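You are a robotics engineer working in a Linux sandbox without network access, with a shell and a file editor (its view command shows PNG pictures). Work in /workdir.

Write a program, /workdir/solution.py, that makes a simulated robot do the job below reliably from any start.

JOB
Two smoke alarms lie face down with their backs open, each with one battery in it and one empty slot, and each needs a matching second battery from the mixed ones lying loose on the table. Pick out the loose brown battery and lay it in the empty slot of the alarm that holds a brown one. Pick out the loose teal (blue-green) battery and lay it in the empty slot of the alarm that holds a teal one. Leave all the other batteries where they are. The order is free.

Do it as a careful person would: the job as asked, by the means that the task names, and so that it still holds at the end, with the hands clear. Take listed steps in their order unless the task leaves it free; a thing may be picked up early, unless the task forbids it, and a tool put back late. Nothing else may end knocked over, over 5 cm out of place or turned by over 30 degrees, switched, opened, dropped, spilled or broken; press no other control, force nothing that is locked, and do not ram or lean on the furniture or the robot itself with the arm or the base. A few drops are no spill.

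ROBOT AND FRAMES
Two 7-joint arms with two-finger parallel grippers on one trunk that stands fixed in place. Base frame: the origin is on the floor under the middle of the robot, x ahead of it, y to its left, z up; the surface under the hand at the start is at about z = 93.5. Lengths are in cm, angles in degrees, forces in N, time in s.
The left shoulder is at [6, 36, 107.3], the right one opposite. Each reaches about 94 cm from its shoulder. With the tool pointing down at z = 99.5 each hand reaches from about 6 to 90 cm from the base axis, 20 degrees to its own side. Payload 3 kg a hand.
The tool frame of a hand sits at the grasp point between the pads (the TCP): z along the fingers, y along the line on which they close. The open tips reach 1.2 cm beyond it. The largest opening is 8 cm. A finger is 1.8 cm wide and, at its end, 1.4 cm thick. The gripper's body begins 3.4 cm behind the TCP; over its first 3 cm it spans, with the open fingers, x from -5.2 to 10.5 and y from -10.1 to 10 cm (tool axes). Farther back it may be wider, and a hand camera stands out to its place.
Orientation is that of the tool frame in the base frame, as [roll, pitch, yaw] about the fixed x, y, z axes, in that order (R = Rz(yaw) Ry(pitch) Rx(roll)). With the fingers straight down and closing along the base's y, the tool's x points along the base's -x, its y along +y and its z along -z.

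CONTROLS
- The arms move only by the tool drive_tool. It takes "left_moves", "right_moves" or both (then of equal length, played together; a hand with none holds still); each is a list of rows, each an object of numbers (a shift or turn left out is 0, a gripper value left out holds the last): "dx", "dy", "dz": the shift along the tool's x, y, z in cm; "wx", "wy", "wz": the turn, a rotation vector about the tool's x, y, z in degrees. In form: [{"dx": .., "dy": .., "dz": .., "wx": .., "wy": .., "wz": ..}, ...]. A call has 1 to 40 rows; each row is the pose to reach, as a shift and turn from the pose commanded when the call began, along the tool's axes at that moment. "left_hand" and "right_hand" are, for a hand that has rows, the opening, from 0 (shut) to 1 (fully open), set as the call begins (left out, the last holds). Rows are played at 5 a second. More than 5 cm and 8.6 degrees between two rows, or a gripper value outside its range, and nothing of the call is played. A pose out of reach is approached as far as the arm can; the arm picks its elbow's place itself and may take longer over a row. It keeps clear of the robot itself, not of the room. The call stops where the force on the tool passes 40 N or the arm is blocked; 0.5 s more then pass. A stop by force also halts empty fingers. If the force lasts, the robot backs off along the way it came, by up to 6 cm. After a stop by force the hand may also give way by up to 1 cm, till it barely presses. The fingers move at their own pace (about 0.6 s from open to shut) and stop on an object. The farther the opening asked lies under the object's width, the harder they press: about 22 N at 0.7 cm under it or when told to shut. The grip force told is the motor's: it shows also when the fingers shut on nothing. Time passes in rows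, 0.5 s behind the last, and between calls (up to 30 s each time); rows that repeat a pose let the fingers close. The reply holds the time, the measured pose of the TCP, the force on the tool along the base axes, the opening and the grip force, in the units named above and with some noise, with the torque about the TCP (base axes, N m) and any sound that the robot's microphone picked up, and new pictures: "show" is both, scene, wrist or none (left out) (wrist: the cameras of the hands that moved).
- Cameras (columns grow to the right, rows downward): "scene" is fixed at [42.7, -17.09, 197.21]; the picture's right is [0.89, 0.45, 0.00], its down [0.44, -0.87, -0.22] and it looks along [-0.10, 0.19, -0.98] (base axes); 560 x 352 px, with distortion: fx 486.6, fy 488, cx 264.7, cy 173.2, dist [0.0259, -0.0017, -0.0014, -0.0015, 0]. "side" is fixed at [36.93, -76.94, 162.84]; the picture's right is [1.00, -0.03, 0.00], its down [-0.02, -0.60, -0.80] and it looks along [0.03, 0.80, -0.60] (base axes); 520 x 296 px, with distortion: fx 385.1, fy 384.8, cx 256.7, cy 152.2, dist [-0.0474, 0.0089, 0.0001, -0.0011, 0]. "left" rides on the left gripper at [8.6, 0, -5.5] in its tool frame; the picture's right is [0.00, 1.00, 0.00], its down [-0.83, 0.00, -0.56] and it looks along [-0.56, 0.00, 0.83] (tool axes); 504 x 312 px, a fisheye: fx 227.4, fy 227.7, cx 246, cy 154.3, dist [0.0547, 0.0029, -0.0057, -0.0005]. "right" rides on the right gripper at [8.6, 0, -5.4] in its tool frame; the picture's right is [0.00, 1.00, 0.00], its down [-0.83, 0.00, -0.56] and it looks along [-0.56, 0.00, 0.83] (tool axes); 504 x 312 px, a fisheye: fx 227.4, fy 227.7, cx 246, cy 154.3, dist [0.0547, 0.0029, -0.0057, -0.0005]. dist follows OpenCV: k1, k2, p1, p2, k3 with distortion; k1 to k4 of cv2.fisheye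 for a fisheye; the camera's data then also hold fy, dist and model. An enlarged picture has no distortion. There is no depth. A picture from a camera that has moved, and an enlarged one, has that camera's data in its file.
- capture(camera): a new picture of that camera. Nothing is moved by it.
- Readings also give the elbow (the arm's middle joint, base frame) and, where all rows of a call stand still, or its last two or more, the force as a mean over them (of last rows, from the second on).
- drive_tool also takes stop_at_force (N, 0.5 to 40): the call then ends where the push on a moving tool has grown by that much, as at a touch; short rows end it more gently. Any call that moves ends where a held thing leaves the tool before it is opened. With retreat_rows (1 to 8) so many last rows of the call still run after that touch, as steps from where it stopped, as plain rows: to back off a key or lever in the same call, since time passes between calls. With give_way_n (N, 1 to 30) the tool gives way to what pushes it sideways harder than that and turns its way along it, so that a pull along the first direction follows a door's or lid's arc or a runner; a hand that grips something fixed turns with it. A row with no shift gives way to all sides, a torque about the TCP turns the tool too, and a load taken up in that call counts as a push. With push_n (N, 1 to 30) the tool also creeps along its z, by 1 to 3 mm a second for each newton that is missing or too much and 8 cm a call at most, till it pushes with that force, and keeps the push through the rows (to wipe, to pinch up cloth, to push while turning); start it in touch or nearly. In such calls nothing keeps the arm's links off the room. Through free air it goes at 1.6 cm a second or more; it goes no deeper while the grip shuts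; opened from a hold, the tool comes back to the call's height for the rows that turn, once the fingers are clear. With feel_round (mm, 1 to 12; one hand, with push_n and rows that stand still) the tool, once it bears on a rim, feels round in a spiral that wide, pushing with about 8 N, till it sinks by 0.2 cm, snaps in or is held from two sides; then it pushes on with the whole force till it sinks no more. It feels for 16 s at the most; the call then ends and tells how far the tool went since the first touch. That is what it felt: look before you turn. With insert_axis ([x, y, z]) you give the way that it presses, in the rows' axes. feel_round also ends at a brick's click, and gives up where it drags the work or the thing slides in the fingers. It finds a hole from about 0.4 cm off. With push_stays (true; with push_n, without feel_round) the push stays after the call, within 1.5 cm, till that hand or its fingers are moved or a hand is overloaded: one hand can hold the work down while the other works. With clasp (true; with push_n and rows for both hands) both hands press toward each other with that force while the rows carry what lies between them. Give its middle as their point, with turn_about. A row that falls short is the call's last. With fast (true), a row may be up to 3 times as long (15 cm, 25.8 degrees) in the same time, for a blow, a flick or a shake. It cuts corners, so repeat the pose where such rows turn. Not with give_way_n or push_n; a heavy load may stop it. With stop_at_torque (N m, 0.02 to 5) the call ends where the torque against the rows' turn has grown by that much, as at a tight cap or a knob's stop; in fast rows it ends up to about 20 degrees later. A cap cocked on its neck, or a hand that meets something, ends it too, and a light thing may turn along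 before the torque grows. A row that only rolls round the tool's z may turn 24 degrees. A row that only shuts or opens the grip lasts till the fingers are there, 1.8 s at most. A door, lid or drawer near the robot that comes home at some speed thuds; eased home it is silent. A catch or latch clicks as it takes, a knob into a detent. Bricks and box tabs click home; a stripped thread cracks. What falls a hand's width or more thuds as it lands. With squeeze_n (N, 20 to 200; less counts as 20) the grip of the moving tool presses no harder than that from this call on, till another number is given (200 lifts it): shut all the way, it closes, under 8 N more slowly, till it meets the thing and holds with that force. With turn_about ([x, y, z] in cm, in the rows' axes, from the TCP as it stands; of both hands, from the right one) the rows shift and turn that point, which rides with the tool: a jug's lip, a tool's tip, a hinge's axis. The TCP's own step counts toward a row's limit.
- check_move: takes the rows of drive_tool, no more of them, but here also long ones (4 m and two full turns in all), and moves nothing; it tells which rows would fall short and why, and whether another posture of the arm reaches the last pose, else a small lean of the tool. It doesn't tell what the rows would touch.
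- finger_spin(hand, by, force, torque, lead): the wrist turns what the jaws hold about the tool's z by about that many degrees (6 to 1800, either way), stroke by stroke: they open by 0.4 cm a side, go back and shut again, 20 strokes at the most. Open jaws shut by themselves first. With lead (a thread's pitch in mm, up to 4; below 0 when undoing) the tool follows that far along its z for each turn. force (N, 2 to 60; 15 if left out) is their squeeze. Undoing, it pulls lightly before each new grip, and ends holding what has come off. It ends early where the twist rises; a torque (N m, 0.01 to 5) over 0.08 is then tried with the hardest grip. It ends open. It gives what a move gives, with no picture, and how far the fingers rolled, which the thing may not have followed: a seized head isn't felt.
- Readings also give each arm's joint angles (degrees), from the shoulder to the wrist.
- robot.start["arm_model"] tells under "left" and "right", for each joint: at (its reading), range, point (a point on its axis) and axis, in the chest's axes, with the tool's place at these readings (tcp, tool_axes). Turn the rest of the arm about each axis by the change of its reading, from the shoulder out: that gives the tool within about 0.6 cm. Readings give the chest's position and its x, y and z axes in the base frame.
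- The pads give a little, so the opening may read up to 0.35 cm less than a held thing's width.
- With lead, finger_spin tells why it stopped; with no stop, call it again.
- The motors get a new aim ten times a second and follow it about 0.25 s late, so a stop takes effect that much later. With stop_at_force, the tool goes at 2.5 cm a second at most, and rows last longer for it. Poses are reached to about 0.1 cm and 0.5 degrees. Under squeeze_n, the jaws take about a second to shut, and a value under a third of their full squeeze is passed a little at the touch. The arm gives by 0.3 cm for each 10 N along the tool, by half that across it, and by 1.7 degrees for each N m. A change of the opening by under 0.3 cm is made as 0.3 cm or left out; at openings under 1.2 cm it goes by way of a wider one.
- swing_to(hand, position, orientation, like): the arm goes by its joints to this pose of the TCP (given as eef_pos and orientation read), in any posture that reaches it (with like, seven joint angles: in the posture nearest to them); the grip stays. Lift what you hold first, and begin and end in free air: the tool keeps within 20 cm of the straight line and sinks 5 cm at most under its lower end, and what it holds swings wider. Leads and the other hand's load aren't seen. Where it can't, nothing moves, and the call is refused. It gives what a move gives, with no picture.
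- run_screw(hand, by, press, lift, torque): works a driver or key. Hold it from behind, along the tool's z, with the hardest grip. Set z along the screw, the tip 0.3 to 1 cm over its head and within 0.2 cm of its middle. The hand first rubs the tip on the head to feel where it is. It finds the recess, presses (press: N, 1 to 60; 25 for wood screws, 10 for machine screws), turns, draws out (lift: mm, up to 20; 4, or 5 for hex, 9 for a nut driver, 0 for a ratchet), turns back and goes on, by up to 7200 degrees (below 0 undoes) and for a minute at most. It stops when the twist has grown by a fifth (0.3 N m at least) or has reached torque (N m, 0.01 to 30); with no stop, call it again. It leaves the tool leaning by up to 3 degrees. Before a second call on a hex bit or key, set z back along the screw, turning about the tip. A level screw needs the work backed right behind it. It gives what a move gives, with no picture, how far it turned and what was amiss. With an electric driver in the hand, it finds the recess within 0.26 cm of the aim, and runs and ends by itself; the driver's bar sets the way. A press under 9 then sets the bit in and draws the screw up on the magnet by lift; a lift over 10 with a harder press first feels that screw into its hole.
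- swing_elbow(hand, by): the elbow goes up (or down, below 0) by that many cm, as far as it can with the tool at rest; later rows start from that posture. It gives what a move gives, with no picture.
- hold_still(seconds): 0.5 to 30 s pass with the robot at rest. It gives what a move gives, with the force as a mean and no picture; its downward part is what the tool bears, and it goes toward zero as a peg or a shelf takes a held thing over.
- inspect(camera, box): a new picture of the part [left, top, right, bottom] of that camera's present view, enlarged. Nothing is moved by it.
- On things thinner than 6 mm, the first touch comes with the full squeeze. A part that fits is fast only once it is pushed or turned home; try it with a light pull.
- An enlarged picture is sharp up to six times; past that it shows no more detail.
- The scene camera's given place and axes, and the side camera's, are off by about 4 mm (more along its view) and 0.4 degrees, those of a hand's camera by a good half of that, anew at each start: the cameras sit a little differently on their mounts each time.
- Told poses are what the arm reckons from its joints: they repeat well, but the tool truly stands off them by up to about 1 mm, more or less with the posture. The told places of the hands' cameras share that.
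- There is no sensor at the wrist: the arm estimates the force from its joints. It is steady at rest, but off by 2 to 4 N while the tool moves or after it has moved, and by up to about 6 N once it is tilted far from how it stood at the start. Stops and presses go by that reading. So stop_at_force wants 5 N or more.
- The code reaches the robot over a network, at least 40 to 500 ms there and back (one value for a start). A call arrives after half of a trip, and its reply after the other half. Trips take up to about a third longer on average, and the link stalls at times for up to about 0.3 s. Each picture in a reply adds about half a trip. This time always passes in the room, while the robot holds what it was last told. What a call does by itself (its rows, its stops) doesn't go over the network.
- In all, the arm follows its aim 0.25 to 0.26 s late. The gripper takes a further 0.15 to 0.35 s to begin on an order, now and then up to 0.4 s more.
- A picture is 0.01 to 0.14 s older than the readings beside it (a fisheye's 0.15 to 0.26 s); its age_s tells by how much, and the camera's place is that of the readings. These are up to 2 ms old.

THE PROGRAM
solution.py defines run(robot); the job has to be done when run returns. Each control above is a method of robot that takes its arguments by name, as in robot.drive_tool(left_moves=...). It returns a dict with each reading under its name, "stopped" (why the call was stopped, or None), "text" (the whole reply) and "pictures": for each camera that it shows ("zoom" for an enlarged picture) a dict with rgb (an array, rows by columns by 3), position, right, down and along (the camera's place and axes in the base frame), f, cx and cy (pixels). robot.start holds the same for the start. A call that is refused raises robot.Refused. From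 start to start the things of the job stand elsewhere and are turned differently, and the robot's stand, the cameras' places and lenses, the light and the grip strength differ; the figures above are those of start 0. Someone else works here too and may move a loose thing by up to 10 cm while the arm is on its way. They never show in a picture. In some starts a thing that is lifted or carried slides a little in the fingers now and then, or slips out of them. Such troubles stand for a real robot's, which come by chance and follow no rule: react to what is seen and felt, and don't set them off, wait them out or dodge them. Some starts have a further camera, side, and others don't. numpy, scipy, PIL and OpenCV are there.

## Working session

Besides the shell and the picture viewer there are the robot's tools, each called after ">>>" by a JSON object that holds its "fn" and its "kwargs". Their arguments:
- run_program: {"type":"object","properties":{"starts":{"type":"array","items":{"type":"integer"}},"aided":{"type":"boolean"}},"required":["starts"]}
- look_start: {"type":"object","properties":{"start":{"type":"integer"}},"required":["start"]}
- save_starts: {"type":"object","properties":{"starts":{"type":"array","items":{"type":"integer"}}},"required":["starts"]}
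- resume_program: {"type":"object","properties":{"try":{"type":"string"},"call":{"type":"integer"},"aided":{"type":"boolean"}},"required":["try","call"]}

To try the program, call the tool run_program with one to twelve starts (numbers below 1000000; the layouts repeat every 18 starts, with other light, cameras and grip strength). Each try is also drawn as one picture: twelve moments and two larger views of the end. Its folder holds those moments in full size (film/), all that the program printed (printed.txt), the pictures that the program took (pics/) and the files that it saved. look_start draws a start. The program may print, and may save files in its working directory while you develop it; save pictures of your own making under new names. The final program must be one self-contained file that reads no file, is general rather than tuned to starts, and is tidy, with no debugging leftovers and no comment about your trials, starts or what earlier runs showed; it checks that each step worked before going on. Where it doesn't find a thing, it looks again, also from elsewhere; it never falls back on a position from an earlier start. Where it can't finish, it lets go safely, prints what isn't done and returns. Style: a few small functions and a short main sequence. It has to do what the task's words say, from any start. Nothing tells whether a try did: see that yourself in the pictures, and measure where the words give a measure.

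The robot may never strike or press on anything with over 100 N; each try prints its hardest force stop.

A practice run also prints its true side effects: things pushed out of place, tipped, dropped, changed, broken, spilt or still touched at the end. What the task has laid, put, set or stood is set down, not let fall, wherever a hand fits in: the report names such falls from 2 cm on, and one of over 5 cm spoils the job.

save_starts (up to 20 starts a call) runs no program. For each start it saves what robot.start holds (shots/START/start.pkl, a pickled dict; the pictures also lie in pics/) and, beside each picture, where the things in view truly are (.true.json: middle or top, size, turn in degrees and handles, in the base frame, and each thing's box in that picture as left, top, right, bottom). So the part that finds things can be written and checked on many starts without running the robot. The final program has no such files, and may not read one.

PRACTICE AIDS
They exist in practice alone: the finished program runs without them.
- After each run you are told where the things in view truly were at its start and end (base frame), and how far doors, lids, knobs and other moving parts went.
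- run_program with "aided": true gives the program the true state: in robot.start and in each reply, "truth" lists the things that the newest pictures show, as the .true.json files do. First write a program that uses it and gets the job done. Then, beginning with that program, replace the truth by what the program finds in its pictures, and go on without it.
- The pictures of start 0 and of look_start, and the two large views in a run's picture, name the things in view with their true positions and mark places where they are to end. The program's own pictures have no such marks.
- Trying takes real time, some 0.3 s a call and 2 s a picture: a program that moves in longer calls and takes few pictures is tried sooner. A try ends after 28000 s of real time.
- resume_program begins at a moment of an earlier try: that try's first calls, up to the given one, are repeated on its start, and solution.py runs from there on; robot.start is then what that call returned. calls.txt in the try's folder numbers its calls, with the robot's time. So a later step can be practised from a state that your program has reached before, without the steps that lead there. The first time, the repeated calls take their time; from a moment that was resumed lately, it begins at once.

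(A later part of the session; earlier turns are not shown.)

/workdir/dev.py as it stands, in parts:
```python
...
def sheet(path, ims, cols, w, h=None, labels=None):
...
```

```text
truly, parts that move: load button slides from 0 (shut) to 2 (open) mm: -0 at the start, -0 to -0 on the way, -0 at the end; alarm six outer battery slot spring slides from 0 (shut) to 4 (open) mm: -0 at the start, -0 to 2.2 on the way, 2.1 at the end; alarm four outer battery slot spring slides from 0 (shut) to 4 (open) mm: -0 at the start, -0 to 2.2 on the way, 2.2 at the end; new battery box left clip turns from 0 (shut) to 95 (open) degrees: -0 at the start, -0 to -0 on the way, -0 at the end; new battery box front clip turns from 0 (shut) to 95 (open) degrees: -0 at the start, -0 to -0 on the way, -0 at the end; alarm four inner battery slot spring slides from 0 (shut) to 4 (open) mm: 2 at the start, 2 to 2.2 on the way, 2 at the end; alarm four test button slides from 0 (shut) to 1 (open) mm: -0 at the start, -0 to -0 on the way, -0 at the end; alarm six inner battery slot spring slides from 0 (shut) to 4 (open) mm: 2.1 at the start, 2.1 to 2.2 on the way, 2.1 at the end
The brown battery is in its slot.
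The teal battery is in its slot.

start 420011: the program ran to its end; ended at 163 s after 91 calls; force stops 0; side effects: none; picture: runs/020_start420011/film.png
truly, at the start (base frame, cm): alarm four outer battery middle [28.1, 3.1, 94.2], turned 173.0 degrees; alarm four outer battery slot top [50.1, -12.1, 96.3], turned -90.0 degrees; alarm six outer battery middle [56.2, 0.8, 94.2], turned 127.0 degrees; alarm six outer battery slot top [50.1, 12.9, 96.3], turned -90.0 degrees; alarm six outer battery slot spring middle [47.5, 12.9, 96.9], slid to -0.0 (shut 0.0, open 0.4); alarm six inner battery middle [49.9, 11.3, 97.0], turned -180.0 degrees; number six smoke alarm middle [50.0, 10.0, 95.8], turned -90.0 degrees; load button middle [62.4, 20.4, 95.8], slid to -0.0 (shut 0.0, open 0.2); alarm back plate middle [60.0, -33.0, 93.8], turned -90.0 degrees; alarm four inner battery middle [49.9, -13.7, 97.0], turned -180.0 degrees; number four smoke alarm middle [50.0, -15.0, 95.8], turned -90.0 degrees; battery tester middle [65.0, 22.0, 95.4], turned -86.0 degrees; rechargeable battery middle [33.0, 10.0, 94.2], turned 30.0 degrees; number five smoke alarm middle [77.0, -36.5, 96.0], turned -78.0 degrees; spent battery middle [45.0, -2.5, 94.2], turned -50.0 degrees; new battery box left clip middle [73.4, -52.1, 97.9], turned to -0.0 degrees (shut 0.0, open 95.0)
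truly, at the end (base frame, cm): alarm four outer battery middle [50.3, -12.1, 97.0], turned -1.0 degrees; alarm four outer battery slot top [50.3, -12.0, 96.3], turned -91.0 degrees; alarm six outer battery middle [50.4, 13.1, 97.0], turned -2.0 degrees; alarm six outer battery slot top [50.4, 13.0, 96.3], turned -92.0 degrees; pen middle [58.0, 47.0, 94.0], turned -78.0 degrees; test record pad middle [59.0, 65.0, 93.8], turned -87.0 degrees; empty battery carton middle [65.5, 53.5, 95.0], turned -76.0 degrees; alarm back plate middle [60.0, -33.0, 93.8], turned -90.0 degrees; new battery box lid middle [73.7, -60.7, 98.7], turned -87.0 degrees; new battery middle [72.1, -56.4, 94.5], turned 3.0 degrees; new battery middle [72.5, -54.9, 94.5], turned 3.0 degrees; new battery middle [72.1, -57.9, 94.5], turned -177.0 degrees; new battery middle [72.2, -59.3, 94.5], turned 3.0 degrees; rechargeable battery middle [74.0, 51.0, 94.2], turned -11.0 degrees; new battery middle [72.3, -62.3, 94.5], turned 3.0 degrees; new battery box middle [73.7, -60.7, 96.1], turned -87.0 degrees
truly, parts that move: alarm six outer battery slot spring slides from 0 (shut) to 4 (open) mm: -0 at the start, -0 to 2.2 on the way, 2.1 at the end; load button slides from 0 (shut) to 2 (open) mm: -0 at the start, -0 to -0 on the way, -0 at the end; new battery box left clip turns from 0 (shut) to 95 (open) degrees: -0 at the start, -0 to -0 on the way, -0 at the end; new battery box front clip turns from 0 (shut) to 95 (open) degrees: -0 at the start, -0 to -0 on the way, -0 at the end; alarm four outer battery slot spring slides from 0 (shut) to 4 (open) mm: -0 at the start, -0 to 2.2 on the way, 2.2 at the end; alarm four inner battery slot spring slides from 0 (shut) to 4 (open) mm: 2 at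 the start, 2 to 2.2 on the way, 2 at the end; alarm six inner battery slot spring slides from 0 (shut) to 4 (open) mm: 2.1 at the start, 2.1 to 2.2 on the way, 2.1 at the end
The brown battery is in its slot.
The teal battery is in its slot.

start 530017: the program ran to its end; ended at 138 s after 86 calls; force stops 0; side effects: none; picture: runs/020_start530017/film.png
truly, at the start (base frame, cm): alarm four outer battery middle [36.8, -31.3, 94.2], turned -23.0 degrees; alarm four outer battery slot top [50.1, -17.1, 96.3], turned -90.0 degrees; alarm six outer battery middle [51.5, -9.1, 94.2], turned -51.0 degrees; alarm six outer battery slot top [50.1, 7.9, 96.3], turned -90.0 degrees; alarm six inner battery middle [49.9, 6.3, 97.0], turned -180.0 degrees; number six smoke alarm middle [50.0, 5.0, 95.8], turned -90.0 degrees; alarm back plate middle [60.0, -38.0, 93.8], turned -90.0 degrees; load button middle [62.4, 15.4, 95.8], slid to -0.0 (shut 0.0, open 0.2); rechargeable battery middle [33.0, 5.0, 94.2], turned 30.0 degrees; spent battery middle [45.0, -7.5, 94.2], turned -50.0 degrees; number four smoke alarm middle [50.0, -20.0, 95.8], turned -90.0 degrees; battery tester middle [65.0, 17.0, 95.4], turned -86.0 degrees; alarm four inner battery middle [49.9, -18.7, 97.0], turned -180.0 degrees; new battery box left clip middle [73.4, -57.1, 97.9], turned to -0.0 degrees (shut 0.0, open 95.0); number five smoke alarm middle [77.0, -41.5, 96.0], turned -78.0 degrees; new battery box front clip middle [68.1, -66.0, 97.9], turned to -0.0 degrees (shut 0.0, open 95.0)
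truly, at the end (base frame, cm): alarm four outer battery middle [50.4, -17.1, 97.0], turned 0.0 degrees; alarm four outer battery slot top [50.4, -17.0, 96.3], turned -92.0 degrees; alarm six outer battery middle [50.2, 7.9, 97.0], turned 0.0 degrees; alarm six outer battery slot top [50.2, 7.8, 96.3], turned -90.0 degrees; pen middle [58.0, 42.0, 94.0], turned -78.0 degrees; test record pad middle [59.0, 60.0, 93.8], turned -87.0 degrees; alarm back plate middle [60.0, -38.0, 93.8], turned -90.0 degrees; empty battery carton middle [65.5, 48.5, 95.0], turned -76.0 degrees; new battery box front clip middle [68.1, -66.0, 97.9], turned to -0.0 degrees (shut 0.0, open 95.0); number four smoke alarm middle [50.1, -19.9, 95.8], turned -92.0 degrees; alarm four inner battery middle [50.1, -18.6, 97.0], turned 178.0 degrees; new battery middle [33.0, -20.0, 94.2], turned -20.0 degrees; new battery box left clip middle [73.4, -57.1, 97.9], turned to -0.0 degrees (shut 0.0, open 95.0); rubber stamp middle [70.0, 65.5, 97.4], turned -98.0 degrees; ink pad middle [59.4, 76.5, 94.0], turned -88.0 degrees; new battery middle [72.5, -59.9, 94.5], turned 3.0 degrees
truly, parts that move: load button slides from 0 (shut) to 2 (open) mm: -0 at the start, -0 to -0 on the way, -0 at the end; new battery box left clip turns from 0 (shut) to 95 (open) degrees: -0 at the start, -0 to -0 on the way, -0 at the end; new battery box front clip turns from 0 (shut) to 95 (open) degrees: -0 at the start, -0 to -0 on the way, -0 at the end; alarm four outer battery slot spring slides from 0 (shut) to 4 (open) mm: -0 at the start, -0 to 2.3 on the way, 2.3 at the end; alarm four inner battery slot spring slides from 0 (shut) to 4 (open) mm: 2 at the start, 2 to 2.2 on the way, 2 at the end; alarm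 six outer battery slot spring slides from 0 (shut) to 4 (open) mm: -0 at the start, -0 to 2.2 on the way, 2.1 at the end; alarm six inner battery slot spring slides from 0 (shut) to 4 (open) mm: 2.1 at the start, 2.1 to 2.3 on the way, 2.1 at the end
The brown battery is in its slot.
The teal battery is in its slot.

start 640019: the program ran to its end; ended at 125 s after 89 calls; force stops 0; side effects: none; picture: runs/020_start640019/film.png
truly, at the start (base frame, cm): alarm four outer battery middle [39.6, -24.1, 94.2], turned -122.0 degrees; alarm four outer battery slot top [50.1, -12.1, 96.3], turned -90.0 degrees; alarm six outer battery middle [30.0, 19.1, 94.2], turned 11.0 degrees; alarm six outer battery slot top [50.1, 12.9, 96.3], turned -90.0 degrees; load button middle [62.4, 20.4, 95.8], slid to -0.0 (shut 0.0, open 0.2); battery tester middle [65.0, 22.0, 95.4], turned -86.0 degrees; alarm six inner battery middle [49.9, 11.3, 97.0], turned -180.0 degrees; alarm six outer battery slot spring middle [47.5, 12.9, 96.9], slid to -0.0 (shut 0.0, open 0.4); number six smoke alarm middle [50.0, 10.0, 95.8], turned -90.0 degrees; alarm back plate middle [60.0, -33.0, 93.8], turned -90.0 degrees; alarm back plate middle [75.0, 5.0, 93.8], turned -90.0 degrees; number four smoke alarm middle [50.0, -15.0, 95.8], turned -90.0 degrees; alarm four inner battery middle [49.9, -13.7, 97.0], turned -180.0 degrees; paint brush middle [76.0, 38.0, 94.3], turned -28.0 degrees; alarm four outer battery slot spring middle [47.5, -12.1, 96.9], slid to -0.0 (shut 0.0, open 0.4); number five smoke alarm middle [77.0, -36.6, 96.0], turned -78.0 degrees
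truly, at the end (base frame, cm): alarm four outer battery middle [50.3, -12.2, 97.0], turned -2.0 degrees; alarm four outer battery slot top [50.3, -12.1, 96.3], turned -92.0 degrees; alarm six outer battery middle [50.4, 12.9, 97.0], turned -1.0 degrees; alarm six outer battery slot top [50.4, 12.9, 96.3], turned -91.0 degrees; pen middle [58.0, 47.0, 94.0], turned -78.0 degrees; test record pad middle [59.0, 65.0, 93.8], turned -87.0 degrees; empty battery carton middle [65.5, 53.5, 95.0], turned -76.0 degrees; alarm back plate middle [60.0, -33.0, 93.8], turned -90.0 degrees; new battery box left clip middle [73.3, -52.1, 97.9], turned to -0.0 degrees (shut 0.0, open 95.0); new battery box lid middle [73.7, -60.8, 98.7], turned -87.0 degrees; new battery middle [72.1, -56.4, 94.5], turned 3.0 degrees; new battery middle [72.5, -54.9, 94.5], turned 3.0 degrees; new battery middle [72.1, -57.9, 94.5], turned -177.0 degrees; new battery middle [72.2, -59.4, 94.5], turned 3.0 degrees; rechargeable battery middle [74.0, 51.0, 94.2], turned -11.0 degrees; number four smoke alarm middle [50.0, -15.0, 95.8], turned -92.0 degrees
truly, parts that move: load button slides from 0 (shut) to 2 (open) mm: -0 at the start, -0 to -0 on the way, -0 at the end; alarm six outer battery slot spring slides from 0 (shut) to 4 (open) mm: -0 at the start, -0 to 2.2 on the way, 2.1 at the end; alarm four outer battery slot spring slides from 0 (shut) to 4 (open) mm: -0 at the start, -0 to 2.2 on the way, 2.2 at the end; new battery box left clip turns from 0 (shut) to 95 (open) degrees: -0 at the start, -0 to -0 on the way, -0 at the end; new battery box front clip turns from 0 (shut) to 95 (open) degrees: -0 at the start, -0 to -0 on the way, -0 at the end; alarm four inner battery slot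 spring slides from 0 (shut) to 4 (open) mm: 2 at the start, 2 to 2.2 on the way, 2 at the end; alarm four test button slides from 0 (shut) to 1 (open) mm: -0 at the start, -0 to -0 on the way, -0 at the end; alarm six inner battery slot spring slides from 0 (shut) to 4 (open) mm: 2.1 at the start, 2.1 to 2.2 on the way, 2.1 at the end
The brown battery is in its slot.
The teal battery is in its slot.

start 750023: the program ran to its end; ended at 136 s after 91 calls; force stops 0; side effects: none; picture: runs/020_start750023/film.png
truly, at the start (base frame, cm): alarm four outer battery middle [28.1, 3.1, 94.2], turned 173.0 degrees; alarm four outer battery slot top [50.1, -12.1, 96.3], turned -90.0 degrees; alarm six outer battery middle [56.2, 0.8, 94.2], turned 127.0 degrees; alarm six outer battery slot top [50.1, 12.9, 96.3], turned -90.0 degrees; alarm four inner battery middle [49.9, -13.7, 97.0], turned -180.0 degrees; number four smoke alarm middle [50.0, -15.0, 95.8], turned -90.0 degrees; new battery middle [33.0, -15.0, 94.2], turned -20.0 degrees; alarm back plate middle [60.0, -33.0, 93.8], turned -90.0 degrees; load button middle [62.4, 20.4, 95.8], slid to -0.0 (shut 0.0, open 0.2); battery tester middle [65.0, 22.0, 95.4], turned -86.0 degrees; spent battery middle [45.0, -2.5, 94.2], turned -50.0 degrees; paint brush middle [76.0, 38.0, 94.3], turned -28.0 degrees; pen middle [58.0, 47.0, 94.0], turned -78.0 degrees; alarm six inner battery middle [49.9, 11.3, 97.0], turned -180.0 degrees; alarm six outer battery slot spring middle [47.5, 12.9, 96.9], slid to -0.0 (shut 0.0, open 0.4); aerosol cap middle [95.0, 35.0, 108.6], turned -75.0 degrees
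truly, at the end (base frame, cm): alarm four outer battery middle [50.3, -11.9, 97.0], turned -1.0 degrees; alarm four outer battery slot top [50.3, -11.9, 96.3], turned -91.0 degrees; alarm six outer battery middle [50.3, 12.9, 97.0], turned -1.0 degrees; alarm six outer battery slot top [50.3, 13.0, 96.3], turned -91.0 degrees; pen middle [58.0, 47.0, 94.0], turned -78.0 degrees; test record pad middle [59.0, 65.0, 93.8], turned -87.0 degrees; empty battery carton middle [65.5, 53.5, 95.0], turned -76.0 degrees; alarm back plate middle [60.0, -33.0, 93.8], turned -90.0 degrees; new battery box lid middle [73.7, -60.8, 98.7], turned -87.0 degrees; new battery middle [72.5, -54.9, 94.5], turned 3.0 degrees; rechargeable battery middle [74.0, 51.0, 94.2], turned -11.0 degrees; new battery box middle [73.7, -60.8, 96.1], turned -87.0 degrees; rubber stamp middle [70.0, 70.5, 97.4], turned -98.0 degrees; number four smoke alarm middle [50.1, -14.8, 95.8], turned -91.0 degrees; new battery middle [72.4, -63.8, 94.5], turned -177.0 degrees
truly, parts that move: load button slides from 0 (shut) to 2 (open) mm: -0 at the start, -0 to -0 on the way, -0 at the end; alarm six outer battery slot spring slides from 0 (shut) to 4 (open) mm: -0 at the start, -0 to 2.1 on the way, 2.1 at the end; new battery box front clip turns from 0 (shut) to 95 (open) degrees: -0 at the start, -0 to -0 on the way, -0 at the end; new battery box left clip turns from 0 (shut) to 95 (open) degrees: -0 at the start, -0 to -0 on the way, -0 at the end; alarm four outer battery slot spring slides from 0 (shut) to 4 (open) mm: -0 at the start, -0 to 2.2 on the way, 2.2 at the end; alarm four inner battery slot spring slides from 0 (shut) to 4 (open) mm: 2 at the start, 2 to 2.2 on the way, 2 at the end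; alarm six inner battery slot spring slides from 0 (shut) to 4 (open) mm: 2.1 at the start, 2.1 to 2.2 on the way, 2.1 at the end
The brown battery is in its slot.
The teal battery is in its slot.

start 860029: the program ran to its end; ended at 121 s after 87 calls; force stops 0; side effects: none; picture: runs/020_start860029/film.png
truly, at the start (base frame, cm): alarm four outer battery middle [36.8, -31.3, 94.2], turned -23.0 degrees; alarm four outer battery slot top [50.1, -17.1, 96.3], turned -90.0 degrees; alarm six outer battery middle [51.5, -9.1, 94.2], turned -51.0 degrees; alarm six outer battery slot top [50.1, 7.9, 96.3], turned -90.0 degrees; alarm back plate middle [60.0, -38.0, 93.8], turned -90.0 degrees; number four smoke alarm middle [50.0, -20.0, 95.8], turned -90.0 degrees; alarm four inner battery middle [49.9, -18.7, 97.0], turned -180.0 degrees; alarm six inner battery middle [49.9, 6.3, 97.0], turned -180.0 degrees; number six smoke alarm middle [50.0, 5.0, 95.8], turned -90.0 degrees; new battery middle [33.0, -20.0, 94.2], turned -20.0 degrees; load button middle [62.4, 15.4, 95.8], slid to -0.0 (shut 0.0, open 0.2); rechargeable battery middle [33.0, 5.0, 94.2], turned 30.0 degrees; battery tester middle [65.0, 17.0, 95.4], turned -86.0 degrees; spent battery middle [45.0, -7.5, 94.2], turned -50.0 degrees; number five smoke alarm middle [77.0, -41.5, 96.0], turned -78.0 degrees; new battery box front clip middle [68.1, -66.0, 97.9], turned to -0.0 degrees (shut 0.0, open 95.0)
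truly, at the end (base frame, cm): alarm four outer battery middle [50.3, -17.0, 97.0], turned -1.0 degrees; alarm four outer battery slot top [50.3, -17.0, 96.3], turned -91.0 degrees; alarm six outer battery middle [50.2, 8.1, 97.0], turned 0.0 degrees; alarm six outer battery slot top [50.2, 8.1, 96.3], turned -90.0 degrees; pen middle [58.0, 42.0, 94.0], turned -78.0 degrees; test record pad middle [59.0, 60.0, 93.8], turned -87.0 degrees; alarm back plate middle [60.0, -38.0, 93.8], turned -90.0 degrees; empty battery carton middle [65.5, 48.5, 95.0], turned -76.0 degrees; new battery box front clip middle [68.1, -66.0, 97.9], turned to -0.0 degrees (shut 0.0, open 95.0); number four smoke alarm middle [50.1, -19.9, 95.8], turned -91.0 degrees; alarm four inner battery middle [50.0, -18.6, 97.0], turned 179.0 degrees; new battery middle [33.0, -20.0, 94.2], turned -20.0 degrees; rubber stamp middle [70.0, 65.5, 97.4], turned -98.0 degrees; ink pad middle [59.4, 76.5, 94.0], turned -88.0 degrees; new battery middle [72.5, -59.9, 94.5], turned 3.0 degrees; new battery middle [72.1, -61.4, 94.5], turned 3.0 degrees
truly, parts that move: load button slides from 0 (shut) to 2 (open) mm: -0 at the start, -0 to -0 on the way, -0 at the end; new battery box front clip turns from 0 (shut) to 95 (open) degrees: -0 at the start, -0 to -0 on the way, -0 at the end; alarm four outer battery slot spring slides from 0 (shut) to 4 (open) mm: -0 at the start, -0 to 2.2 on the way, 2.2 at the end; alarm four inner battery slot spring slides from 0 (shut) to 4 (open) mm: 2 at the start, 2 to 2.2 on the way, 2 at the end; new battery box left clip turns from 0 (shut) to 95 (open) degrees: -0 at the start, -0 to -0 on the way, -0 at the end; alarm six inner battery slot spring slides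 from 0 (shut) to 4 (open) mm: 2.1 at the start, 2.1 to 2.2 on the way, 2.1 at the end; alarm six outer battery slot spring slides from 0 (shut) to 4 (open) mm: -0 at the start, -0 to 2.2 on the way, 2.1 at the end
The brown battery is in its slot.
The teal battery is in its slot.
```

View /workdir/runs/020_start3018/film.png

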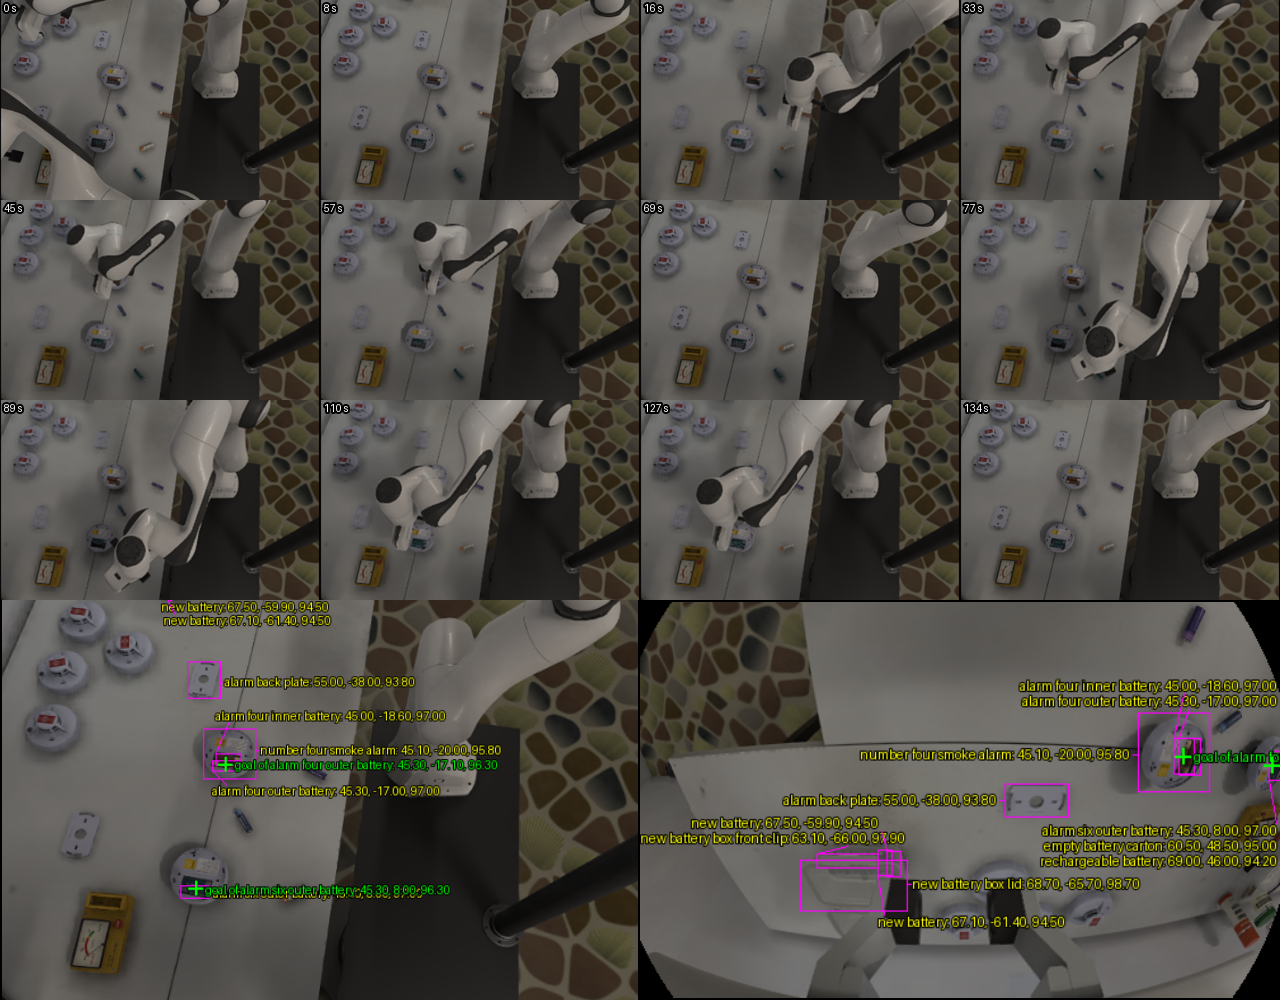

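```bash
cd /workdir && ls runs/020_start3018/pics | tail -8; ls runs/020_start3018/film | head -20; python3 - <<'E'
import glob, cv2, dev, json
ims=[];lab=[]
for d in sorted(glob.glob('runs/020_*')):
    P=sorted(glob.glob(d+'/pics/*zoom*.png'))
    # the last hand close-up before each scene look, and the very last one
    shp=[cv2.imread(p).shape for p in P]
    idx=[i-1 for i in range(1,len(P)) if shp[i][0]!=shp[i][1] and shp[i-1][0]==shp[i-1][1]]+[len(P)-1]
    for i in idx[-2:]:
        im=cv2.imread(P[i])[:,:,::-1].astype(float); ims.append(im*min(2,130/im.mean())); lab.append(d.split('start')[1])
dev.sheet('v/final.png',ims,8,200,200,lab)
E
```

```text
090_right.json
090_right.png
091_zoom.json
091_zoom.png
100_right.json
100_right.png
101_zoom.json
101_zoom.png
00_0s.png
01_8s.png
02_16s.png
03_33s.png
04_45s.png
05_57s.png
06_69s.png
07_77s.png
08_89s.png
09_110s.png
10_127s.png
11_134s.png
```

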